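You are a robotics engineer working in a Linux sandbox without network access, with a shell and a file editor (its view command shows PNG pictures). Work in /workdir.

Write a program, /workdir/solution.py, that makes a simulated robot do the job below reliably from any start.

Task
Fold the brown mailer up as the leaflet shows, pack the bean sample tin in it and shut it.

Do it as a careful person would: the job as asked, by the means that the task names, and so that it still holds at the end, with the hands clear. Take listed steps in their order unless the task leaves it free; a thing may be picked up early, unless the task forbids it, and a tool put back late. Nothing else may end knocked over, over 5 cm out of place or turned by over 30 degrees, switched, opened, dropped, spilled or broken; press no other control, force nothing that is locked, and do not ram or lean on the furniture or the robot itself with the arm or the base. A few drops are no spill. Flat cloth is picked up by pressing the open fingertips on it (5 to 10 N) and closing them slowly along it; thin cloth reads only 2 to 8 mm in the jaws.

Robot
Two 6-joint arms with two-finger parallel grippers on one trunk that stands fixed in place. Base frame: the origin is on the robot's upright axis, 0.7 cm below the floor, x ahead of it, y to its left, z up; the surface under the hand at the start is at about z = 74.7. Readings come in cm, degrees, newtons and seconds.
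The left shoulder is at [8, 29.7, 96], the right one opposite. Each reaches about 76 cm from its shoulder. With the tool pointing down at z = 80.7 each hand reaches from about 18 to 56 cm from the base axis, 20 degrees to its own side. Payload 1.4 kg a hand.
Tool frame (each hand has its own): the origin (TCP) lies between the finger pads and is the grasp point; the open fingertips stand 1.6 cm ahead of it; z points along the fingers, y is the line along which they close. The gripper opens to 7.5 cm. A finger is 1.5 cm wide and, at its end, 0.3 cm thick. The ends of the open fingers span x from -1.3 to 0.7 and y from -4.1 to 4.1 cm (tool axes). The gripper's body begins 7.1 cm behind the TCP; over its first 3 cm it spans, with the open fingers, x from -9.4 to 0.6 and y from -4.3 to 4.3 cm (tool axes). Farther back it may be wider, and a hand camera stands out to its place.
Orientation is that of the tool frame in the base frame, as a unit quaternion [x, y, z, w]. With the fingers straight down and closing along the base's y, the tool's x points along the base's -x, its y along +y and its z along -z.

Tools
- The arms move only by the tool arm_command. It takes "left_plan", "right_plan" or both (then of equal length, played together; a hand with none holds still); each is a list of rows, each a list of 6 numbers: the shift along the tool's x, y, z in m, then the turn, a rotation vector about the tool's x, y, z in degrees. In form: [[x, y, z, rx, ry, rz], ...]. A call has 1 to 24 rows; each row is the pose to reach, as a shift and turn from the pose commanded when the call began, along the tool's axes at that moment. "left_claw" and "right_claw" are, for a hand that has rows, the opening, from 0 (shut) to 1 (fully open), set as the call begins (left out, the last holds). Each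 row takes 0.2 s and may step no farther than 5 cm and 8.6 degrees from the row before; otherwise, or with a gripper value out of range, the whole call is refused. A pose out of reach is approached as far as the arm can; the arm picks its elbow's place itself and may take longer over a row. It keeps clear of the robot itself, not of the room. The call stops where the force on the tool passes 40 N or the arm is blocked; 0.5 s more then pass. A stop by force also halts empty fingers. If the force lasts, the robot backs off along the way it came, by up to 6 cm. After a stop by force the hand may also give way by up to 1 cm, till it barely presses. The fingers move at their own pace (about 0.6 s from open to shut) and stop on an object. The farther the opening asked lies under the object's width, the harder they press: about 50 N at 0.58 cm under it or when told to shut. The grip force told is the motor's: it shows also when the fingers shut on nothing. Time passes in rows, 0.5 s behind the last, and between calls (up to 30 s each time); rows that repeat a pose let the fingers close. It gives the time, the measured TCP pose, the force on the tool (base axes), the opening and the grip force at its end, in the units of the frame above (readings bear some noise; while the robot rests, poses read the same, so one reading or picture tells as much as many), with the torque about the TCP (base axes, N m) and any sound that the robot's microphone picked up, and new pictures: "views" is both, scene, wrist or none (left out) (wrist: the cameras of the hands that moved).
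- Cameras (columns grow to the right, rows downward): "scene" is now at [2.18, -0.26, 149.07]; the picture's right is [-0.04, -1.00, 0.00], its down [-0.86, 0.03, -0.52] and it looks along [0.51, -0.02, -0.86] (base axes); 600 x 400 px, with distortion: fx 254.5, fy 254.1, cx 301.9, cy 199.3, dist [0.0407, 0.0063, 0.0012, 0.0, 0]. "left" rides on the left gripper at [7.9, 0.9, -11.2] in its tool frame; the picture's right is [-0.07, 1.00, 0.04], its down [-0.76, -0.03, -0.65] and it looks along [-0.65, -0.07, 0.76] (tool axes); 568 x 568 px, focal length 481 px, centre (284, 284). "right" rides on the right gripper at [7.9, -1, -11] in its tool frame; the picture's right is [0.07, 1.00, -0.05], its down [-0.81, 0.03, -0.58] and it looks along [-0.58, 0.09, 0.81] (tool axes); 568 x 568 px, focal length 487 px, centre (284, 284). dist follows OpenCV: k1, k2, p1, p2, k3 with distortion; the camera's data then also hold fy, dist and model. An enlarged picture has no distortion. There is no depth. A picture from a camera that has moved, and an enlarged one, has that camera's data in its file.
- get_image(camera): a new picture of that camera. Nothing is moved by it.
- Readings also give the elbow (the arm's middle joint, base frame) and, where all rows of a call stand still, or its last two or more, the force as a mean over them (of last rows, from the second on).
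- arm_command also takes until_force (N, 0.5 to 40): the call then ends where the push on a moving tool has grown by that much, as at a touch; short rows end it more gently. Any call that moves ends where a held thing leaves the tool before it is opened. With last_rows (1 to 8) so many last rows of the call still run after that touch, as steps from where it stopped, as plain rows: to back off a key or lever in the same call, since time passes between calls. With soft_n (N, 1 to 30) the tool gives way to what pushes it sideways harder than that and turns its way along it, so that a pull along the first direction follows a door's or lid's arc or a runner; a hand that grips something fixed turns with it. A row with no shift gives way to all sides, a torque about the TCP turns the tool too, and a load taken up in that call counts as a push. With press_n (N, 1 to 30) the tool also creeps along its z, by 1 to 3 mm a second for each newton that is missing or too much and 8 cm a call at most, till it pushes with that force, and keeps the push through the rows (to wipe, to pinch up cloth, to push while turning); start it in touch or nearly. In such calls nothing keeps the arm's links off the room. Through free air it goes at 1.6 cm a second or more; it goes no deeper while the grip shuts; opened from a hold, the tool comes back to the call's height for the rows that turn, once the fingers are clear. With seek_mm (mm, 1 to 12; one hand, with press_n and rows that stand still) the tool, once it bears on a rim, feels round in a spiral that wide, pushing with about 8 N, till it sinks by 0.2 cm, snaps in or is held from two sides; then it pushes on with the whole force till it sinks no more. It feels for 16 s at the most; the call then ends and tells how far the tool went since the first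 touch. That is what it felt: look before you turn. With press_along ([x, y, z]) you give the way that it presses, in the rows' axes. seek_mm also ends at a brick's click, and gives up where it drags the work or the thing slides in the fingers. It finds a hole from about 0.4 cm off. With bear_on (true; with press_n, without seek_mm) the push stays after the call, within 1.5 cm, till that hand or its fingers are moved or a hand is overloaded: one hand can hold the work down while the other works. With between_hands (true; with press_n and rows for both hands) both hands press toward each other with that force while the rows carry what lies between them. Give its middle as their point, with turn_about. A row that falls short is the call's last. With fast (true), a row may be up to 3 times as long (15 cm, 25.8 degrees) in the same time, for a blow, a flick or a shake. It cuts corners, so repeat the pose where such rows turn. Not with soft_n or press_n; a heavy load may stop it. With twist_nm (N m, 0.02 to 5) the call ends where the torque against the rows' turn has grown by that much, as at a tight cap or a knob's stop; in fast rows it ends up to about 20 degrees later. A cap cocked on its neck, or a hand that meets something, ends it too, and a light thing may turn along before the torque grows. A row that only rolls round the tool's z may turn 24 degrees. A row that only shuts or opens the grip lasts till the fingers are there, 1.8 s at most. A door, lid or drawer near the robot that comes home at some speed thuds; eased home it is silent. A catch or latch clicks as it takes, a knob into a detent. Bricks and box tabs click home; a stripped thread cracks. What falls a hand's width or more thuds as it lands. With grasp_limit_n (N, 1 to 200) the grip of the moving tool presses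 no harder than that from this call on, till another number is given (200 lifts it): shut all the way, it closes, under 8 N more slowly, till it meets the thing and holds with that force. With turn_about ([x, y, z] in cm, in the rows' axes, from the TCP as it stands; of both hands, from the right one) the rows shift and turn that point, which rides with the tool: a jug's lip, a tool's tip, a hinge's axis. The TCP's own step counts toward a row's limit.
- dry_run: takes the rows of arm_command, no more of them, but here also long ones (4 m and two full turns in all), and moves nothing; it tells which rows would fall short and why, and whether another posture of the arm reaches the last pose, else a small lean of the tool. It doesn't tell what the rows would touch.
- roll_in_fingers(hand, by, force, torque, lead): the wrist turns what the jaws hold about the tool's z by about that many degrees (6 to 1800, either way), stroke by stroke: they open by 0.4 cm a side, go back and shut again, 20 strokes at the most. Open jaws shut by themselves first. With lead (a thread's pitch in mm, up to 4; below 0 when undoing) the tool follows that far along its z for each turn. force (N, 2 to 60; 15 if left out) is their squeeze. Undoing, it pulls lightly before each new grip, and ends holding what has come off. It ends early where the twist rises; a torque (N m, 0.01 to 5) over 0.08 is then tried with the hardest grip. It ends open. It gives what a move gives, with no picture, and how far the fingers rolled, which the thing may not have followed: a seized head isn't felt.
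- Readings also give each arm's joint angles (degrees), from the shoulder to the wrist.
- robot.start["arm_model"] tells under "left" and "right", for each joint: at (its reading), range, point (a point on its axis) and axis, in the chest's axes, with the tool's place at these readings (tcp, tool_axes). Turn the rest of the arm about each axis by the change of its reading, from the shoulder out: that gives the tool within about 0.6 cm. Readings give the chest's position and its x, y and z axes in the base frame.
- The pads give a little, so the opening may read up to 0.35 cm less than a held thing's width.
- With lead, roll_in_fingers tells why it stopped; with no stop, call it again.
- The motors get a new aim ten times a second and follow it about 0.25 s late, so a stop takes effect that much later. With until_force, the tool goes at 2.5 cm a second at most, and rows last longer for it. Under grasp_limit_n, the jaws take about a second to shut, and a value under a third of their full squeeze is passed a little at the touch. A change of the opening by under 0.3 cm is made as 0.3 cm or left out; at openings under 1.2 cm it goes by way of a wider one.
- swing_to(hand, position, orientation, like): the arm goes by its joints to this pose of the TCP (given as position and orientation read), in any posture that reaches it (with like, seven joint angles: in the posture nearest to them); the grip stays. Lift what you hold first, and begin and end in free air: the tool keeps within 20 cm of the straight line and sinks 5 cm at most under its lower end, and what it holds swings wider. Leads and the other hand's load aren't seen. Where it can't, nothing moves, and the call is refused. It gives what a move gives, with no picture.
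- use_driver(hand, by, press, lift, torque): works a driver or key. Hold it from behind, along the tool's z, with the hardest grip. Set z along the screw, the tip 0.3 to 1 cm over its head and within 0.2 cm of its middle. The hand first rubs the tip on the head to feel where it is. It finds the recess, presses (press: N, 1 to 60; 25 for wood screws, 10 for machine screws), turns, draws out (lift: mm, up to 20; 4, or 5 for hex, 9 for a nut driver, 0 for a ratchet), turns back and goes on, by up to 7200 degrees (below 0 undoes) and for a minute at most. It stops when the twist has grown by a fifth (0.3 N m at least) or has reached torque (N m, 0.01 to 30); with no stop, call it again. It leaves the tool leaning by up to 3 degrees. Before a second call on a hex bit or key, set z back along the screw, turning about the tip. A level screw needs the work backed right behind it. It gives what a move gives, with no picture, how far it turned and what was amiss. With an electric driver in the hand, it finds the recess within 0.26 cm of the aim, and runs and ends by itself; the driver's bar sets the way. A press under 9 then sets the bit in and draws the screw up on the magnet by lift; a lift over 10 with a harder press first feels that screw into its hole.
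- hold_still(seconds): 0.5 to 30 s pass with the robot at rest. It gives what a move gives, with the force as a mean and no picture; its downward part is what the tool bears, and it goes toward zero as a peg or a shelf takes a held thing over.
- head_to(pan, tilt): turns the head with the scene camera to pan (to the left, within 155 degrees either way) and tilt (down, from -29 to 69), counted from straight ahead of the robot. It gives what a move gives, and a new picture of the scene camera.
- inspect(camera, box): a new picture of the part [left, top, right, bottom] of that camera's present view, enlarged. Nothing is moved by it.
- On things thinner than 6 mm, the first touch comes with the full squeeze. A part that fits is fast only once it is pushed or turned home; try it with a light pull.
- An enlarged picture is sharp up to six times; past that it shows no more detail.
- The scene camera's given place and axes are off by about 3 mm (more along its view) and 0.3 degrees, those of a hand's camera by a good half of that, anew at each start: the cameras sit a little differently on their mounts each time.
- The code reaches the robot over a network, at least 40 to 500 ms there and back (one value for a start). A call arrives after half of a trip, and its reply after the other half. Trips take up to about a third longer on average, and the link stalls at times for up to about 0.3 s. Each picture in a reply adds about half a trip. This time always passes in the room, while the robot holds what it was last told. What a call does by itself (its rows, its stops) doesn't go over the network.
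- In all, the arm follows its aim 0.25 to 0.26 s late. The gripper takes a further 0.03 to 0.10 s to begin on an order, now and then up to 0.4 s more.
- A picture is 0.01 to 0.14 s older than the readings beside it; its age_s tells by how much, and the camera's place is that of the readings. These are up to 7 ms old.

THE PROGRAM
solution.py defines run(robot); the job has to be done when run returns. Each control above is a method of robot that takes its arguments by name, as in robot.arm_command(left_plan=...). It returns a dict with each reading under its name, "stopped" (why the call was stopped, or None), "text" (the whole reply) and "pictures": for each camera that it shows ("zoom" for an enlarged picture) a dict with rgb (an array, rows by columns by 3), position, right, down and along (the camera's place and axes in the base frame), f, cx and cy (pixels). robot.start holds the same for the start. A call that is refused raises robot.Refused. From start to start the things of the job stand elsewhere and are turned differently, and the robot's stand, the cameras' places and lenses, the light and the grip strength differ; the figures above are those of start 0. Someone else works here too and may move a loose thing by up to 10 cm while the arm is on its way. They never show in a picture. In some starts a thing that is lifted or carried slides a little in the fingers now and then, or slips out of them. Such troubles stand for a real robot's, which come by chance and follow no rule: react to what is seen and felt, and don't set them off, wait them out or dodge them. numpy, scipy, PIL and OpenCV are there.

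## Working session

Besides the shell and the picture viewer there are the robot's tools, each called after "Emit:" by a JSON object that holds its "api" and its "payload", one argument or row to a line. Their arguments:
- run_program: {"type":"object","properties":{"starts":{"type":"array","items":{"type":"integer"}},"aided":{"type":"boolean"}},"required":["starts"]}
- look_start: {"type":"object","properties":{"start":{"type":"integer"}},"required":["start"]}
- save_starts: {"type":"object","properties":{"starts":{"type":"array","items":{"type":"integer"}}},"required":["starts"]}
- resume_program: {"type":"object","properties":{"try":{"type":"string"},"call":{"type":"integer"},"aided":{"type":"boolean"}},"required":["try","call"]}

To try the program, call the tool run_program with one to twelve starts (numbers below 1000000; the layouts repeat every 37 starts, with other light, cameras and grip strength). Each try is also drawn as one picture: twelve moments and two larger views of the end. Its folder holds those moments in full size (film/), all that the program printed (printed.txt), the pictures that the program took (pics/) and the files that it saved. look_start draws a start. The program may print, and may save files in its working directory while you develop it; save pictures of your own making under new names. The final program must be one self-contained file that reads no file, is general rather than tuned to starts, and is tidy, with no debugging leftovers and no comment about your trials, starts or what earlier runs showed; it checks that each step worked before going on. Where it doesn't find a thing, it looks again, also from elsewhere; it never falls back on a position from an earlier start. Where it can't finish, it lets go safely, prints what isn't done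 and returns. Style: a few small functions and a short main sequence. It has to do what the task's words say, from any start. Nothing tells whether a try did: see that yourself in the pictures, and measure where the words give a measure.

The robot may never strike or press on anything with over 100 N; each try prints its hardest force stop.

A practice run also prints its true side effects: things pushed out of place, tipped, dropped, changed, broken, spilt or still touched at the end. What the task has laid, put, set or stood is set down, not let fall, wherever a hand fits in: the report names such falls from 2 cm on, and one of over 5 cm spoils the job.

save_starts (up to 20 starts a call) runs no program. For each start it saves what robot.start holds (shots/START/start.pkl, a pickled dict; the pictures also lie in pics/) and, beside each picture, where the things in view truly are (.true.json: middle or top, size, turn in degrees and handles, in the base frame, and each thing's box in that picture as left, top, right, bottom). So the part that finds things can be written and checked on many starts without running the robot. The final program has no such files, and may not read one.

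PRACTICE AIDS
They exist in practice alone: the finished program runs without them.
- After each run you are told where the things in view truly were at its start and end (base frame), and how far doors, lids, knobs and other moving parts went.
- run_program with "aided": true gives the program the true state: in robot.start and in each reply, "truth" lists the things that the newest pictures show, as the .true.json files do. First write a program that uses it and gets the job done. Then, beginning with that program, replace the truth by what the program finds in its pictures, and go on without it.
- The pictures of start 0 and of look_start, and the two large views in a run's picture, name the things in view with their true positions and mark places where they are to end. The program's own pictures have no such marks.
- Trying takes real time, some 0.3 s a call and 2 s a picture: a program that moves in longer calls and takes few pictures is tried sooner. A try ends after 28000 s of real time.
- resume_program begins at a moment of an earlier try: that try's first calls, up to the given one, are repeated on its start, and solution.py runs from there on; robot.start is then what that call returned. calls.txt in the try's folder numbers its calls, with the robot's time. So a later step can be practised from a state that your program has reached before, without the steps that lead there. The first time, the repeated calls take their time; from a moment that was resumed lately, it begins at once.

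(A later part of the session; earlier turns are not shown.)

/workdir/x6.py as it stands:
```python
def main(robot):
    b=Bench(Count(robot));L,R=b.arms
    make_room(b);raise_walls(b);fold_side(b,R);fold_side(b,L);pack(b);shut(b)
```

```bash
cd /workdir && ls && wc -l m[1-9]_*.py xd.py x6.py fake.py t3.py
```

```text
dev.py
dl.py
e.py
fake.py
ft
lay.pkl
lay2.pkl
lg.py
lib1.py
m1_geom.py
m2_motion.py
m3_model.py
m4_vision.py
m4_wision.py
m5_bench.py
m6_skills.py
m6_tidy.py
m7_steps.py
m8_shut.py
m9_main.py
mk
mo.py
model0.py
mont.py
old
pics
rec.pkl
runs
sh.py
shots
solution.py
start0
sub.py
t1.py
t2.py
t3.py
tv.py
x1.py
x2.py
x3.py
x4.py
x5.py
x6.py
x7.py
xd.py
  147 m1_geom.py
  151 m2_motion.py
  129 m3_model.py
  214 m4_vision.py
   89 m4_wision.py
  138 m5_bench.py
  230 m6_skills.py
  115 m6_tidy.py
  188 m7_steps.py
   95 m8_shut.py
  116 m9_main.py
  111 xd.py
    3 x6.py
   43 fake.py
   32 t3.py
 1801 total
```

```bash
cd /workdir && cat m1_geom.py m2_motion.py m3_model.py
```

```text
"""Fold the brown mailer as its leaflet shows, pack the bean sample tin and shut it.

Lengths are in cm, angles in degrees, forces in N. A hand's position is that of its fingertips.
The mailer's own axes: U to its right, V towards its lid, Z up, from the table under its middle.
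"""
import re
from collections import namedtuple
from itertools import product

import cv2
import numpy as np
from scipy.ndimage import map_coordinates
from scipy.optimize import least_squares
from scipy.spatial import ConvexHull
from scipy.spatial.distance import cdist
from scipy.spatial.transform import Rotation

U, V, Z = np.eye(3)
NIL, NOTHING = np.zeros(3), np.zeros((0, 4))
Pose = namedtuple('Pose', 'p R force', defaults=[NIL])


class Failed(Exception):
    """A step could not be done."""


# ---------------------------------------------------------------- geometry

def sin(a):
    return np.sin(np.radians(a))


def cos(a):
    return np.cos(np.radians(a))


def atan(y, x):
    return np.degrees(np.arctan2(y, x))


def norm(v):
    return np.linalg.norm(v, axis=-1)


def unit(v):
    return np.asarray(v, float) / norm(v)[..., None]


def turn(vector):
    return cv2.Rodrigues(np.radians(np.asarray(vector, float)))[0]


def turn_of(R):
    return Rotation.from_matrix(R).as_rotvec(degrees=True)


def axes(z, x):
    """The orientation with this z axis whose x axis is nearest to x."""
    z = unit(z)
    y = unit(np.cross(z, x))
    return np.column_stack([np.cross(y, z), y, z])


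def between(a, b, count):
    """So many even steps from pose a to pose b, without a itself."""
    swing = turn_of(a.R.T @ b.R)
    return [Pose(a.p + k * (b.p - a.p), a.R @ turn(k * swing), a.force + k * (b.force - a.force))
            for k in np.arange(1, count + 1) / count]


def step_count(a, b, shift, angle):
    return int(max(norm(b.p - a.p) / shift, norm(turn_of(a.R.T @ b.R)) / angle, norm(b.force - a.force) / 4)) + 1


# ---------------------------------------------------------------- the arms

UPPER_ARM, FOREARM, WRIST, ELBOW_BEND = 26.4, 25.22, 7.39, 14.1
TOOL = np.array([4.4, 0, 18.4])
TCP_TO_TIP = 1.6
MOUNT_FRONT, MOUNT_TOP, MOUNT_SHADOW = 15.5, 89.3, 22
JOINT_LOW = np.array([-148, -88, 2, -88, 2, -118])
JOINT_HIGH = np.array([173, 118, 175, 88, 178, 118])


def shoulder(side):
    return np.array([6, 30 * side, 96.])


def inverse(side, p, R):
    """Joint angles for a pose, and how far they are from the nearest limit."""
    d = p - R @ TOOL - shoulder(side)
    heading = atan(d[1], d[0])
    out, across, _ = turn(heading * Z).T
    pitch = atan(R[:, 2] @ out, R[2, 2]) % 360
    yaw = np.degrees(np.arcsin(np.clip(R[:, 2] @ across, -1, 1)))
    r, h = d @ out - 2 - WRIST * sin(pitch), d[2] - WRIST * cos(pitch)
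    fold = (r * r + h * h - UPPER_ARM ** 2 - FOREARM ** 2) / (2 * UPPER_ARM * FOREARM)
    elbow = np.degrees(np.arccos(np.clip(fold, -1, 1)))
    lift = atan(r, h) - atan(FOREARM * sin(elbow), UPPER_ARM + FOREARM * cos(elbow))
    x = cos(pitch) * out - sin(pitch) * Z
    q = np.array([-side * heading, lift, elbow + ELBOW_BEND, pitch - lift - elbow - ELBOW_BEND,
                  90 + side * yaw, side * atan(x @ R[:, 1], x @ R[:, 0])])
    return q, min(*(q - JOINT_LOW), *(JOINT_HIGH - q), 5 * (UPPER_ARM + FOREARM - np.hypot(r, h)))


def forward(side, q):
    """Position and orientation at these joint angles, with the joints' places and axes."""
    out, across, _ = turn(-side * q[0] * Z).T
    pitch = q[1:4].sum()
    slopes = np.array([90, q[1], q[1] + q[2] - ELBOW_BEND, pitch, pitch + 90])[:, None]
    links = sin(slopes) * out + cos(slopes) * Z
    places = shoulder(side) + np.cumsum([NIL, *links[:4] * [[2], [UPPER_ARM], [FOREARM], [WRIST]], NIL], 0)
    R = np.column_stack([links[4], across, links[3]]) @ turn(side * (90 - q[4]) * U) @ turn(-side * q[5] * Z)
    return (places[-1] + R @ TOOL, R, places,
            np.array([-side * Z, across, across, across, -side * links[4], -side * R[:, 2]]))


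def hand_balls(gap):
    """Balls (x, y, z, radius) that make up a gripper and its camera, in the hand's axes."""
    finger = [(0, .15, .5, .5), (0, .3, 1.5, .6), (-1.3, .3, 1.5, .6), *((x, .45, 3, .75) for x in (-.1, -1.5, -2.8)),
              *((x, 1, 5, 1.1) for x in (-.5, -2.5, -4.6)), *((x, 1.4, 7, 1.5) for x in (-.8, -3.2, -5.6, -8))]
    return np.array([(x, s * (gap / 2 + y), -back, r) for s in (1, -1) for x, y, back, r in finger]
                    + [(x, y, -9.1, 1.9) for x in (-1, -4.4, -7.8) for y in (-3, 0, 3)]
                    + [(-4.4, 0, -back, 3.1) for back in (12, 15, 18.4)]
                    + [(1, 0, -13.5, 1.3), (4, 0, -13.5, 1.3), (7.9, 0, -12.7, 2.5)])


SHUT_HAND = hand_balls(0)


def arm_balls(side, q, gap):
    p, R, places, spins = forward(side, q)
    hand = SHUT_HAND.copy()
    hand[:26, 1] += np.sign(hand[:26, 1]) * gap / 2
    hand[:, :3] = p + hand[:, :3] @ R.T
    limb = [*np.linspace(places[2], places[3], 6), places[4] + 5.5 * side * spins[4]]
    return np.vstack([hand, np.column_stack([limb, [6.5, 5, 4.5, 4.5, 4.5, 4.5, 3.8]])])


def ball_gap(some, others):
    return (cdist(some[:, :3], others[:, :3]) - some[:, 3:] - others[:, 3]).min(initial=99)



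def mount_gap(balls):
    x, _, z, r = balls.T
    return min(np.hypot(np.maximum(x - MOUNT_FRONT, 0), np.maximum(z - MOUNT_TOP, 0)) - r) - 1.5

STIFFNESS = np.radians([80, 80, 80, 10, 10, 10]) * 100
FRICTION = np.array([.42, 1.65, 1.0, 1.4, 1.1, 1.0])
PLAY, FLEX = np.array([.16, .1, 0, .15, .22, .33]), .06
USUAL_ERRORS = -.45 * np.isin(np.arange(24), (8, 9))
ERROR_SPREAD = np.repeat([2.5, 2.5, .3, .3, .6, .2, .15, .2], 3)
MID_JOINTS = np.array([25, 35, 75, 65, 90, 0])


class Arm:
    """One soft arm: where it truly is, and what to command so that it gets to a pose."""

    def __init__(self, name, side, reading):
        self.name, self.side = name, side
        self.errors, self.friction, self.sag = USUAL_ERRORS, FRICTION, np.zeros(6)
        self.load, self.views, self.unsure = NOTHING, [], False
        self.take(reading)
        self.command = self.read
        self.goal = self.pose()

    def take(self, reading):
        R = Rotation.from_quat(reading[self.name + '_orientation']).as_matrix()
        self.read = Pose(reading[self.name + '_position'] + TCP_TO_TIP * R[:, 2], R)
        self.gap = reading[self.name + '_finger_gap']
        self.q = inverse(self.side, *self.read[:2])[0]

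    def dead_band(self, q):
        return self.friction * [1, np.clip(.6 + .65 * sin(q[1]), .5, 1.3), 1, 1, 1, 1]

    def lag(self):
        return inverse(self.side, *self.command[:2])[0] - self.q + self.sag

    def link_angles(self):
        free = np.clip(self.lag(), -FRICTION, FRICTION)
        return self.q - PLAY * free / FRICTION - FLEX * (self.lag() - free)

    def corrected(self, q, errors):
        """The true pose at these angles; errors are joint zeros, joint gains, the shoulder's shift and tilt."""
        p, R = forward(self.side, q + errors[:6] + errors[6:12] * (q - MID_JOINTS) / 50)[:2]
        tilt = turn(errors[15:18])
        return Pose(tilt @ (p - shoulder(self.side)) + shoulder(self.side) + errors[12:15], tilt @ R)

    def pose(self):
        return self.corrected(self.link_angles(), self.errors)

    def angles_for(self, pose):
        back, root = turn(-self.errors[15:18]), shoulder(self.side)
        q, margin = inverse(self.side, back @ (pose.p - self.errors[12:15] - root) + root, back @ pose.R)
        return q - self.errors[:6] - self.errors[6:12] * (q - MID_JOINTS) / 50, margin

    def balls(self, pose, gap=None):
        load = np.column_stack([pose.p + self.load[:, :3] @ pose.R.T, self.load[:, 3]])
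        return np.vstack([arm_balls(self.side, inverse(self.side, *pose[:2])[0], self.gap if gap is None else gap), load])

    def body(self):
        """The arm's balls where it is and where it is told to be."""
        return np.vstack([self.balls(self.pose()), self.balls(self.command)])

    def learn_friction(self, rests):
        """Fit each joint's friction and sag to how far it trailed its command at these rests."""
        bands = np.array([self.dead_band(q) * np.sign(lag) * (abs(lag) > .4 * self.dead_band(q)) for q, lag in rests])
        lags = np.array([lag for _, lag in rests]) * (bands != 0)
        terms = [np.column_stack([band, band != 0]) for band in bands.T]
        scale, bias = np.transpose([np.linalg.solve(A.T @ A + np.eye(2), A.T @ extra)
                                    for A, extra in zip(terms, (lags - bands).T)])
        self.friction, self.sag = self.friction * (1 + scale), self.sag - bias

    def strain(self, q, force):
        p, _, places, spins = forward(self.side, q)
        return np.cross(spins, p - places) @ force / STIFFNESS

    def commands(self, path):
        """Poses to command along a path: each joint leads by its friction and by the force wanted."""
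        last, way, found = None, np.zeros(6), []
        for pose in path:
            q = self.angles_for(pose)[0]
            strain = self.strain(q, pose.force)
            q = q + FLEX * strain
            way, last = way if last is None else np.clip(.7 * way + (q - last) / .08, -1, 1), q
            lead = way * self.dead_band(q) + strain
            found.append(Pose(*forward(self.side, q + lead + PLAY * np.clip(lead / FRICTION, -1, 1) - self.sag)[:2],
                              pose.force))
        return found

    def rows(self, commands):
        p, R, _ = self.command
        return [[*((R.T @ (c.p - TCP_TO_TIP * c.R[:, 2] - p) + TCP_TO_TIP * Z) / 100).tolist(),
                 *turn_of(R.T @ c.R).tolist()] for c in commands]


def in_rows(aims):
    """The aims for one or both arms after the first, with steps between them no longer than a row may be."""
    rows = aims[:1]
    for aim in aims[1:]:
        count = max(step_count(a, b, 4.6, 8.4) for a, b in zip(rows[-1], aim))
        rows += zip(*(between(a, b, count) for a, b in zip(rows[-1], aim)))
    return rows[1:]


class Rig:
    """The robot with both arms."""

    def __init__(self, robot):
        self.robot = robot
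        self.arms = self.left, self.right = Arm('left', 1, robot.start), Arm('right', -1, robot.start)
        self.reply = robot.start

    def take(self, reply):
        self.reply = reply
        for arm in self.arms:
            arm.take(reply)
        return reply

    def move(self, ways, step=2.5, gap=None, **options):
        """Lead each arm of ways through its poses, in step with the other. False if they were stopped."""
        paths = {arm: [arm.goal if arm.goal.force.any() else arm.pose()] for arm in ways}
        for k in range(max(map(len, ways.values()))):
            goals = {arm: way[min(k, len(way) - 1)] for arm, way in ways.items()}
            count = max(step_count(paths[arm][-1], goals[arm], step, 2 + 1.5 * step) for arm in ways)
            for arm in ways:
                paths[arm] += between(paths[arm][-1], goals[arm], count)
                arm.goal = goals[arm]
        for path in paths.values():
            path.insert(-1, between(*path[-2:], 4)[2])
        aims = list(zip(*(arm.commands(paths[arm])[1:] for arm in ways)))
        if gap is not None:
            options[next(iter(ways)).name + '_claw'] = min(1., gap / 7.5)
        while aims:
            aims = in_rows([[arm.command for arm in ways]] + aims)
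            if self.send(dict(zip(ways, zip(*aims[:24]))), options):
                aims = aims[24:]
            elif (slip := re.search(r'row (\d+).*left the tool', self.reply['text'])) and not any(len(arm.load) for arm in ways):
                aims = aims[int(slip[1]) - 1:]
            else:
                return False
        return True

    def send(self, commands, options):
        plans = {arm.name + '_plan': arm.rows(poses) for arm, poses in commands.items()}
        reply = self.take(self.robot.arm_command(**plans, **options))
        done = not reply['stopped'] and 'out of reach' not in reply['text']
        for arm, poses in commands.items():
            arm.command, arm.unsure = poses[-1] if done else arm.read, arm.unsure or not done
        return done

    def swing(self, arm, pose):
        """Go to a pose in free air by the joints; after it the commanded pose is known for sure."""
        self.take(self.robot.swing_to(hand=arm.name, position=(pose.p - TCP_TO_TIP * pose.R[:, 2]).tolist(),
                                      orientation=Rotation.from_matrix(pose.R).as_quat().tolist()))
        arm.command, arm.goal, arm.unsure = pose, arm.pose(), False


# ---------------------------------------------------------------- the mailer

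TABLE_GUESS = 74.2
TIN, LABEL = (12.5, 5.5, 3.4), (4.4, 7.5)
CARD = .3
HALF_WIDTH, HALF_DEPTH, WALL = 10.85, 6.65, 6.25
Panel = namedtuple('Panel', 'parent hinge out corners')


def make_panels():
    """Each panel of the flat blank: its parent, a point of its crease, the way it extends, its corners."""
    def both(half):
        return half + [(-u, v) for u, v in half[::-1]]

    ear = [(10.5, 6.95), (16.3, 6.95), (16.65, 7.3), (16.65, 11.15), (14.2, 12.48), (10.5, 12.73)]
    table = {
        'base': (None, NIL, NIL, both([(10.85, -6.65), (10.85, 6.65)])),
        'front': ('base', 6.65, -V, both([(.4, -11.93), (.85, -12.28), (1.05, -12.9), (10.5, -12.9), (10.5, -6.65)])),
        'back': ('base', 6.65, V, both([(10.5, 6.65), (10.5, 12.9)])),
        'lid': ('back', 12.9, V, both([(9.7, 12.9), (9.7, 25.85)])),
        'tuck': ('lid', 25.85, V, both([(9.25, 25.85), (9.25, 29.3), (9.08, 30.2), (8.58, 30.93), (7.85, 31.43),
                                        (6.95, 31.6)]))}
    for side, s in (('right ', 1), ('left ', -1)):
        for name, (parent, crease, corners) in {
            'outer': ('base', 10.85, [(10.85, -6.65), (11.3, -6.8), (17.1, -6.8), (17.1, 6.8), (11.3, 6.8),
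                                      (10.85, 6.65)]),
            'top': (side + 'outer', 17.1, [(17.1, -6.4), (17.8, -6.4), (17.8, 6.4), (17.1, 6.4)]),
            'inner': (side + 'top', 17.8, [(u, v) for v, u in both([(6.4, 17.8), (6.08, 23.85), (4.75, 23.85),
                                                                    (4.5, 24.15), (2.45, 24.15), (2.2, 23.85)])]),
            'back ear': ('back', 10.5, ear),
            'front ear': ('front', 10.5, [(u, -v) for u, v in ear]),
            'wing': ('lid', 9.7, [(9.7, 13.2), (10.6, 13.36), (11.5, 13.85), (12.4, 14.62), (13.3, 15.72),
                                  (14.2, 17.1), (15.05, 18.7), (15.05, 23.35), (9.7, 25.25)])}.items():
            table[side + name] = (parent, crease, s * U, [(s * u, v) for u, v in corners])
    return {name: Panel(parent, crease * out + CARD / 2 * Z, out, np.array([(u, v, CARD / 2) for u, v in corners]))
            for name, (parent, crease, out, corners) in table.items()}


def rim_points(corners):
    return np.vstack([np.linspace(a, b, int(norm(b - a)) + 1, endpoint=False)
                      for a, b in zip(corners, np.roll(corners, -1, 0))])


def cover(corners):
    """Points spread over a panel and along its rim."""
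    inside = [(u, v, CARD / 2) for u, v in product(np.arange(-24, 32, 1.2), repeat=2)
              if cv2.pointPolygonTest(np.float32(corners[:, :2]), (u, v), True) > .5]
    return np.array([*rim_points(corners), *inside])


PANELS = make_panels()
COVER = {name: cover(panel.corners) for name, panel in PANELS.items()}


def family(name):
    """A panel and all that hangs on it."""
    return [name] + [kin for child in PANELS if PANELS[child].parent == name for kin in family(child)]


RIMS = {name: ConvexHull(np.vstack([PANELS[kin].corners[:, :2] for kin in family(name)])).equations for name in PANELS}


class Mailer:
    """Where the mailer lies (x, y, the table's z, yaw) and how far each crease is folded."""

    def __init__(self, place, folds=None):
        self.place, self.folds = np.array(place, float), dict(folds or dict.fromkeys(PANELS, 0.))

    def world(self, points):
        return self.place[:3] + points @ turn(self.place[3] * Z).T

    def local(self, points):
        return (points - self.place[:3]) @ turn(self.place[3] * Z)

    def hand(self, pose):
        R = turn(self.place[3] * Z)
        return Pose(self.world(pose.p), R @ pose.R, R @ pose.force)

    def folded(self, name, points):
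        """Where points of a panel of the flat blank are now, in the mailer's axes."""
        while name != 'base':
            panel = PANELS[name]
            points = panel.hinge + (points - panel.hinge) @ turn(self.folds[name] * np.cross(panel.out, Z)).T
            name = panel.parent
        return points

    def frames(self):
        """How each panel is turned and shifted from its place in the flat blank."""
        found = {'base': (np.eye(3), NIL)}
        for name, (parent, hinge, out, _) in list(PANELS.items())[1:]:
            R, t = found[parent]
            turned = R @ turn(self.folds[name] * (out[1] * U - out[0] * V))
            found[name] = turned, t + (R - turned) @ hinge
        return map(np.array, zip(*found.values()))

    def bent(self, name, angle):
        return Mailer(self.place, {**self.folds, name: angle})

    def ways(self, name):
        """The way a panel extends now, and the way it goes when it is folded further."""
        root, out, up = self.folded(name, np.array([NIL, PANELS[name].out, Z]))
        return out - root, up - root

    def angle_of(self, name, point):
        """How far a panel would have to be folded to pass through this point."""
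        out, up = self.bent(name, 0).ways(name)
        arm = point - self.folded(name, PANELS[name].hinge)
        return (atan(arm @ up, arm @ out) + 90) % 360 - 90

    def swept(self, name, top):
        return np.vstack([self.bent(name, angle).balls(family(name)) for angle in np.arange(top, self.folds[name], -12)])

    def balls(self, names=PANELS):
        points = np.vstack([self.folded(name, COVER[name]) for name in names])
        points = self.world(points[points[:, 2] > CARD])
        return np.column_stack([points, np.full(len(points), CARD)])


    def footprint(self):
        points = self.world(np.vstack([self.folded(name, COVER[name][::2]) for name in PANELS]) * (U + V) + TIN[2] / 2 * Z)
        return np.column_stack([points, np.full(len(points), CARD)])


def tin_balls(place):
    if place is None:
        return NOTHING
    points = np.array(list(product(np.linspace(-4.8, 4.8, 5), (-1.3, 1.3), [TIN[2] / 2])))
    return np.column_stack([place[:3] + points @ turn(place[3] * Z).T, np.full(len(points), 2.)])
```

```bash
cd /workdir && cat m6_skills.py m6_tidy.py
```

```text
# ---------------------------------------------------------------- handling card

def tip(point, z, x=-V, force=NIL):
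    return Pose(np.array(point, float), axes(z, x), np.array(force, float))


def slant(right, front=0):
    """The way the fingers point when the hand leans so far to the right and to the front."""
    return unit([-sin(right) * cos(front), sin(front), -cos(right) * cos(front)])


def shifted(pose, by, force=NIL):
    return Pose(pose.p + by, pose.R, np.array(force, float))


def reach(bench, arm, pose, gap=0):
    bench.travel(arm, bench.mailer.hand(pose), gap)


def bracing(grip, pose):
    """The holding hand's pose that takes up half of the other hand's sideways push."""
    return grip._replace(force=grip.force - .55 * pose.force * (U + V))


def stroke(bench, arm, poses, step=1., **options):
    """Lead a hand through poses that are given in the mailer's axes."""
    ways = {arm: poses}
    if bench.grip is not None:
        ways[bench.other(arm)] = [bracing(bench.grip, pose) for pose in poses]
    if not bench.move({arm: list(map(bench.mailer.hand, way)) for arm, way in ways.items()}, step, **options):
        raise Failed(f'the {arm.name} hand was stopped')


def withdraw(bench, arm, *shifts):
    """Stop pushing, and go by these shifts along the mailer's axes."""
    now = Pose(bench.mailer.local(arm.pose().p), turn(-bench.mailer.place[3] * Z) @ arm.pose().R)
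    stroke(bench, arm, [shifted(now, by) for by in np.cumsum([NIL, *shifts], 0)], 1.5)


def first_good(options, ease):
    """The first of these options whose ease reaches 1, or else the best one."""
    tried = []
    for option in options:
        tried.append((ease(option), option))
        if tried[-1][0] >= 1:
            break
    return max(tried, key=lambda pair: pair[0])[1]


def leeway(bench, arm, way):
    """How freely the arm can be led through these poses: 1 is ample, 0 is at a limit."""
    return min(min(inverse(arm.side, *c[:2])[1] / 7, mount_gap(arm.balls(c)) / 1.5)
               for c in arm.commands(list(map(bench.mailer.hand, way))))


def hold(bench, arm, spots, way, force, swept=NOTHING):
    """Press the card down at one of these spots, clear of the other hand's way."""
    other, hand = bench.other(arm), bench.mailer.hand
    hardest = max(way, key=lambda pose: norm(pose.force[:2]))
    way = list(map(hand, way))
    passing = np.vstack([other.balls(pose, 2) for pose in (way + other.commands(way))[::-1 - len(way) // 6]]) + [0, 0, 0, 1]
    things = np.vstack([bench.things(), swept, passing])

    def ease(grip):
        commands = arm.commands([hand(grip), hand(bracing(grip, hardest))])
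        margin = min(arm.angles_for(hand(grip))[1], *(inverse(arm.side, *c[:2])[1] for c in commands)) / 4 - 1
        if margin < 0 or bench.inland(hand(grip).p) < 1.5 or max(norm(c.p - hand(grip).p) for c in commands) > 13.5:
            return -9
        balls = np.vstack([arm.balls(c) for c in commands])
        room = min(1, margin, bench.room(arm, hand(grip), things, True), ball_gap(balls, passing), mount_gap(balls))
        return room - 4 * (1 + grip.force[2] / force)
    grip = first_good((tip((*spot, CARD)[:3], slant(-arm.side * right, front), turn(roll * Z) @ -V, -force * share * Z)
                       for share, spot, right, front, roll in
                       product((1, .8, .65), spots, (15, 30, 45), (10, 25, -10, 40), (0, 30, -30, 60, -60, 90, -90))), ease)
    print('  hold', grip.p[:2], grip.R[:, 2], grip.R[:, 0], round(grip.force[2]), round(ease(grip), 1))
    if ease(grip) < -4:
        raise Failed(f'the {arm.name} hand finds no hold')
    bear_down(bench, arm, grip)


def bear_down(bench, arm, grip):
    reach(bench, arm, shifted(grip, 2.5 * Z))
    stroke(bench, arm, [shifted(grip, NIL), grip])
    bench.holder, bench.grip = arm, grip


def pinching(bench):
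    return bench.grip is not None and bench.grip.p[1] < -5


def let_go(bench):
    arm, grip, pinched = bench.holder, bench.grip, pinching(bench)
    bench.holder = bench.grip = None
    if pinched:
        bench.mailer.folds['front'] = 90 if 'front' in bench.locked else 48
        grip = front_grip(arm, max(60, bench.mailer.folds['front']))
        stroke(bench, arm, [shifted(grip, NIL, -6 * Z)])
        stroke(bench, arm, [shifted(grip, NIL)], gap=4)
    withdraw(bench, arm, -3.5 * pinched * grip.R[:, 2], 3 * Z)


Edge = namedtuple('Edge', 'panel spot R push bend')


def prying(mailer, edge, angle, extra=0):
    bend = edge.bend * min(1, angle / 18) + extra
    return pushing(mailer, edge.panel, angle, (*edge.spot, 0), edge.R, bend, edge.push)


def pry(bench, arm, edge, top):
    """Butt the fingertips against a panel's free edge and carry it up by friction. Gives the angle reached."""
    mailer, out = bench.mailer, PANELS[edge.panel].out
    start = prying(mailer, edge, 0)
    seat = Z if bench.inland(mailer.world(start.p)) > 0 else Z / 8
    reach(bench, arm, shifted(start, 1.8 * out + 3 * Z))
    stroke(bench, arm, [shifted(start, off * out, -down * seat - inward * out) for off, down, inward in
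                        ((1.2, 0, 0), (1.2, 4, 0), (.1, 4, 7), (.1, 8, 3), (.1, 6, edge.push), (0, 0, edge.push))], .7)
    reached, extra = -9, 1
    while extra < 8:
        finger = mailer.local(arm.pose().p)
        angle = mailer.angle_of(edge.panel, finger)
        miss = (finger - prying(mailer, edge, angle).p) @ out
        print('%.0f' % angle, end=' ')
        if abs(miss) > 1.5:
            break
        reached, extra = angle, extra + .5 * (angle < reached + 1)
        if reached > top:
            break
        stroke(bench, arm, [prying(mailer, edge, max(angle, 0) + 4, extra)], .15)
    withdraw(bench, arm, (3 + 6 * (1 - cos(min(reached, 90)))) * out)
    note(bench, 'pried')
    return reached


def pushing(mailer, name, angle, point, R, force, inward=0):
    """The pose that pushes on this point of a panel when that is folded so far."""
    mailer = mailer.bent(name, angle)
    along, up = mailer.ways(name)
    return Pose(mailer.folded(name, np.array(point, float)), R, force * up - inward * along)


def touching(mailer, name, spot, R, force=0):
    """The pose at which the shut fingers, with their tips over this spot of a panel's face, just touch it."""
    frame = mailer.folded(name, np.array([spot, NIL, U, V, -Z if spot[2] else Z]))
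    point, ways = frame[0], frame[2:] - frame[1]
    balls = SHUT_HAND[:, :3] @ (ways @ R).T + (*spot[:2], 0)
    aside = (balls[:, :2] @ RIMS[name][:, :2].T + RIMS[name][:, 2]).max(1, initial=0)
    over = aside < SHUT_HAND[:, 3]
    off = max(balls[over, 2] + np.sqrt(SHUT_HAND[over, 3] ** 2 - aside[over] ** 2))
    return Pose(point - off * ways[2], R, force * ways[2]), off


def cheapest_path(costs, steps):
    """One choice from each row of costs, such that they are least together with the steps between them."""
    total, links = costs[0], []
    for row in costs[1:]:
        links.append((total + steps).argmin(1))
        total = (total + steps).min(1) + row
    path = [total.argmin()]
    for link in links[::-1]:
        path.insert(0, link[path[0]])
    return path


def plan_fold(bench, arm, name, spot, states, forces):
    """Poses that push on a spot of a panel through these states of the mailer, with the hand clear of all else."""
    hands = np.array([axes(slant(-arm.side * out, front), -V + Z) @ turn(roll * Z) for out, front, roll in
                      product(range(-15, 76, 15), range(-15, 61, 15), range(-120, 121, 20))])

    def cost(state, R, things):
        pose, off = touching(state, name, spot, R)
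        margin = arm.angles_for(state.hand(pose))[1]
        if margin < 6 or off > 5 or pose.p[2] < .2:
            return 99
        return off + max(0, 18 - margin) / 5 + 2 * max(0, 2 - bench.room(arm, state.hand(pose), things, True))
    costs, other = [], bench.other(arm)
    for state in states:
        things = np.vstack([bench.fence, tin_balls(bench.tin), state.balls(set(PANELS) - set(family(name))), other.body()])
        costs.append([cost(state, R, things) for R in hands])
    path = cheapest_path(np.array(costs), 4 * np.expm1(3 - np.einsum('aij,bij->ab', hands, hands)))
    print('  plan', name, np.array([row[k] for row, k in zip(costs, path)]), [(k // 78 * 15 - 15, k // 13 % 6 * 15 - 15, k % 13 * 20 - 120) for k in map(int, path[::len(path) // 2 - 1 or 1])])
    return [touching(state, name, spot, hands[k], force)[0] for state, k, force in zip(states, path, forces)]


Sweep = namedtuple('Sweep', 'name angles way')


def plan_sweep(bench, arm, name, spot, top, force, by=None, give=None):
    """Plan to fold a crease to the top angle by a spot of its panel, or of the one named, while others give way."""
    mailer, rest = bench.mailer, bench.mailer.folds[name]
    radius = (spot - PANELS[name].hinge) @ PANELS[name].out
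    way = np.sign(top - rest)
    angles = np.linspace(rest - way * (4 + 60 / radius), top, int(abs(top - rest) / 14) + 3)
    loads = np.clip(way * (angles - rest) / (12 + .8 * max(0, rest)), 0, 1)
    states = [mailer.bent(name, angle) for angle in angles]
    for state, load, (kin, stiffness) in ((*pair, item) for pair in zip(states, loads) for item in (give or {}).items()):
        p, _, push = touching(state, by or name, spot, np.eye(3), force * load)[0]
        lever = state.folded(by or name, np.array(spot)) - state.folded(kin, PANELS[kin].hinge)
        state.folds[kin] += np.cross(lever, push) @ np.cross(*state.ways(kin)) / stiffness
    return Sweep(name, angles, plan_fold(bench, arm, by or name, spot, states, force * loads))


def sweep(bench, arm, plan, rest):
    """Push a panel as planned, let it spring back to its rest, and draw the fingers off it."""
    name, angles, way = plan
    reach(bench, arm, shifted(way[0], -7 * way[0].R[:, 2]))
    stroke(bench, arm, way[:1], 1.5)
    follow(bench, arm, way[1:] + way[-1:])
    note(bench, 'top', arm)
    back = way[max(0, np.argmin(abs(angles - rest)) - 1):]
    stroke(bench, arm, eased(back[:0:-1]) + [shifted(back[0], -off * back[0].R[:, 2]) for off in (0, 7)], 1.5)
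    bench.mailer.folds[name] = rest


def eased(way):
    return [pose._replace(force=pose.force / 2) for pose in way]


def follow(bench, arm, way, watched=U + V + Z):
    """Go through poses one by one, and push harder or softer wherever the fingers trail or run ahead."""
    extra = NIL
    for pose in way:
        arm.goal = arm.pose()._replace(force=arm.goal.force)
        stroke(bench, arm, [shifted(pose, NIL, pose.force + extra)], .7)
        miss = (pose.p - bench.mailer.local(arm.pose().p)) * watched
        extra = np.clip(extra + .9 * np.clip(miss, -1.2, 1.2), -3.5, 3.5)
        trace(bench, arm, extra)
        if norm(miss) > 2.8:
            raise Failed(f'the {arm.name} hand strayed from its way')


# ---------------------------------------------------------------- making room

RIGHT_HAND_ROOM = np.array([[28, -2, 2, 7], [33, -2, 2, 7]])
DRAG_SPOTS = [*product(['base'], (0, 7, -7), [0]), *product(['back'], (0, 7, -7), [9.5]), *product(['lid'], (0, 7, -7), [19]),
              ('left outer', -14, 0), ('left inner', -21, 0), ('right outer', 14, 0), ('right inner', 21, 0)]


def ridge(arm):
    return np.array([-10.5 * arm.side, 0, WALL + CARD])


def placed(mailer, balls):
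    return np.column_stack([mailer.world(balls[:, :3]), balls[:, 3]])


def choose_station(bench):
    """Where the blank should lie: on the table, in reach of both arms, and with room beside the leaflet."""
    def cost(place):
        mailer = Mailer(place)
        inland = bench.inland(mailer.world(np.array([[12, 0, 0], [9, -5, 0], [-18, -10, 0]])))
        lacks = [2.5 - ball_gap(mailer.footprint(), bench.fence), 3 - min(inland)]
        return np.sum(np.clip(lacks, 0, None) ** 2) + np.sum(((mailer.place - [41, 2, place[2], -90]) / [2, 7, 1, 5]) ** 2)
    return np.array(min(product((40, 41, 42), range(-7, 17), [bench.mailer.place[2]], (-93, -90, -88)), key=cost))


def slide_path(start, goal, clearance):
    """Places along the table from start to goal, by a detour if the straight way has too little clearance."""
    def path(shift, share):
        via = (start + goal) / 2 + [*shift, 0, share * (goal[3] - start[3])]
        return np.vstack([np.linspace(start, via, 6)[:-1], np.linspace(via, goal, 6)])
    wanted = min(1.5, clearance(start), clearance(goal)) - .5
    return first_good((path(*option) for option in product(sorted(product(range(-12, 13, 4), repeat=2), key=norm), (0, .4, -.4))),
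                      lambda places: min(map(clearance, places)) - wanted + 1)


def blank_path(bench, things):
    return slide_path(bench.mailer.place, bench.station,
                      lambda place: min(ball_gap(Mailer(place).footprint(), things), bench.inland(place[:3]) - 9))


def sliding(places, spot, R, force):
    """The poses of a fingertip that bears on a spot of a thing and slides it through these places."""
    points = np.array([Mailer(place).world(np.array(spot)) for place in places])
    pulls = [NIL, *(.42 * step / max(norm(step), .02) for step in np.diff(points, axis=0))]
    return ([Pose(points[0] + 3 * Z, R), Pose(points[0], R)] + [Pose(p, R, force * (pull - Z)) for p, pull in zip(points, pulls)]
            + [Pose(points[-1], R, -force * Z), Pose(points[-1], R), Pose(points[-1] + 3 * Z, R)])


def way_ease(bench, arm, way):
    things = np.vstack([bench.fence, bench.mailer.balls()])
    things = things[things[:, 2] + things[:, 3] > way[1].p[2] + 1]
    return min(min(arm.angles_for(pose)[1] / 10, bench.room(arm, pose, things, True) / 2.5, bench.inland(pose.p) / 2)
               for pose in way[::2])


def slide(bench, ways):
    """Go along sliding ways, and at their ends pull harder till the fingers have got there."""
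    def go(parts):
        if not bench.move(parts, 1.):
            raise Failed('a hand was stopped while it slid something')
    for arm, way in ways.items():
        bench.travel(arm, way[0], 0)
    go({arm: way[1:3] for arm, way in ways.items()})
    ends = {arm: shifted(way[-4], arm.pose().p - way[2].p, way[-4].force) for arm, way in ways.items()}
    go({arm: way[3:-3] for arm, way in ways.items()})
    for _ in range(6):
        misses = {arm: np.clip(end.p - arm.pose().p, -1, 1) * (U + V) for arm, end in ends.items()}
        if max(map(norm, misses.values())) < .25:
            break
        go({arm: [arm.goal._replace(force=arm.goal.force + 1.3 * miss)] for arm, miss in misses.items()})
    go({arm: [shifted(pose, (arm.pose().p - pose.p) * (U + V), pose.force) for pose in way[-3:]] for arm, way in ways.items()})
    bench.park(*ways)


def drag_mailer(bench):
    """Press both hands on level parts of the mailer and slide it a part of its way to the station."""
    places = blank_path(bench, np.vstack([bench.fence, tin_balls(bench.tin)]))
    places = places[abs(places[:, 3] - places[0, 3]) < 42]
    spots = [bench.mailer.folded(name, np.array([u, v, CARD])) for name, u, v in DRAG_SPOTS]
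    spots = [spot for spot in spots if spot[2] < 1] + [ridge(arm) for arm in bench.arms if arm.name + ' top' in bench.locked]

    def ways(arm):
        hands = [axes(turn(-90 * Z) @ slant(-20 * arm.side, front), turn(roll * Z) @ -U)
                 for roll, front in product((0, 70, -70), (15, 0, 30))]
        found = [first_good((sliding(places, spot, R, 12) for R in hands), lambda way: way_ease(bench, arm, way)) for spot in spots]
        return [(way, min(1, way_ease(bench, arm, way))) for way in found]

    def merit(pair):
        (left, a), (right, b) = pair
        gap = min(ball_gap(bench.left.balls(left[k]), bench.right.balls(right[k])) for k in (0, -1))
        return (30 * min(a, b, gap / 9) - abs(norm(left[1].p - right[1].p) - 22)
                - norm(bench.mailer.local((left[1].p + right[1].p) / 2) - 5 * V) / 2)
    (left, _), (right, _) = best = max(product(*map(ways, bench.arms)), key=merit)
    print('  drag', places[-1], bench.mailer.local(left[1].p), bench.mailer.local(right[1].p), round(merit(best)))
    slide(bench, {bench.left: left, bench.right: right})


def slide_tin(bench, keep_out):
    """Press a fingertip on the tin and slide it towards the right arm, to a place outside these balls."""
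    card = np.vstack([bench.mailer.footprint(), bench.fence])
    goals = [np.array([x, y, *bench.tin[2:]]) for x, y in product(range(30, 76, 2), range(-44, 16, 2))]
    goals = [goal for goal in goals if bench.inland(tin_balls(goal)[:, :3]).min() > 3 and ball_gap(tin_balls(goal), keep_out) > 1.5]
    goals.sort(key=lambda goal: abs(norm(goal[:2] - shoulder(-1)[:2]) - 42) + norm(goal - bench.tin) / 2)

    def ways():
        for goal in goals[:40:4]:
            places = slide_path(bench.tin, goal, lambda place: min(ball_gap(tin_balls(place), card), bench.inland(place[:3]) - 3))
            for lean, arm, roll in product((15, 30, 45, 58), bench.arms[::-1], (0, 80, -80)):
                out = unit((places[5, :3] - shoulder(arm.side)) * (U + V))
                yield arm, sliding(places, TIN[2] * Z, axes(sin(lean) * out - cos(lean) * Z, -out) @ turn(roll * Z), 10)
    arm, way = first_good(ways(), lambda option: way_ease(bench, *option) / 1.5)
    print('  slide', arm.name, way[1].p, way[-2].p, way[0].R[:, 2], round(way_ease(bench, arm, way), 1))
    slide(bench, {arm: way})
```

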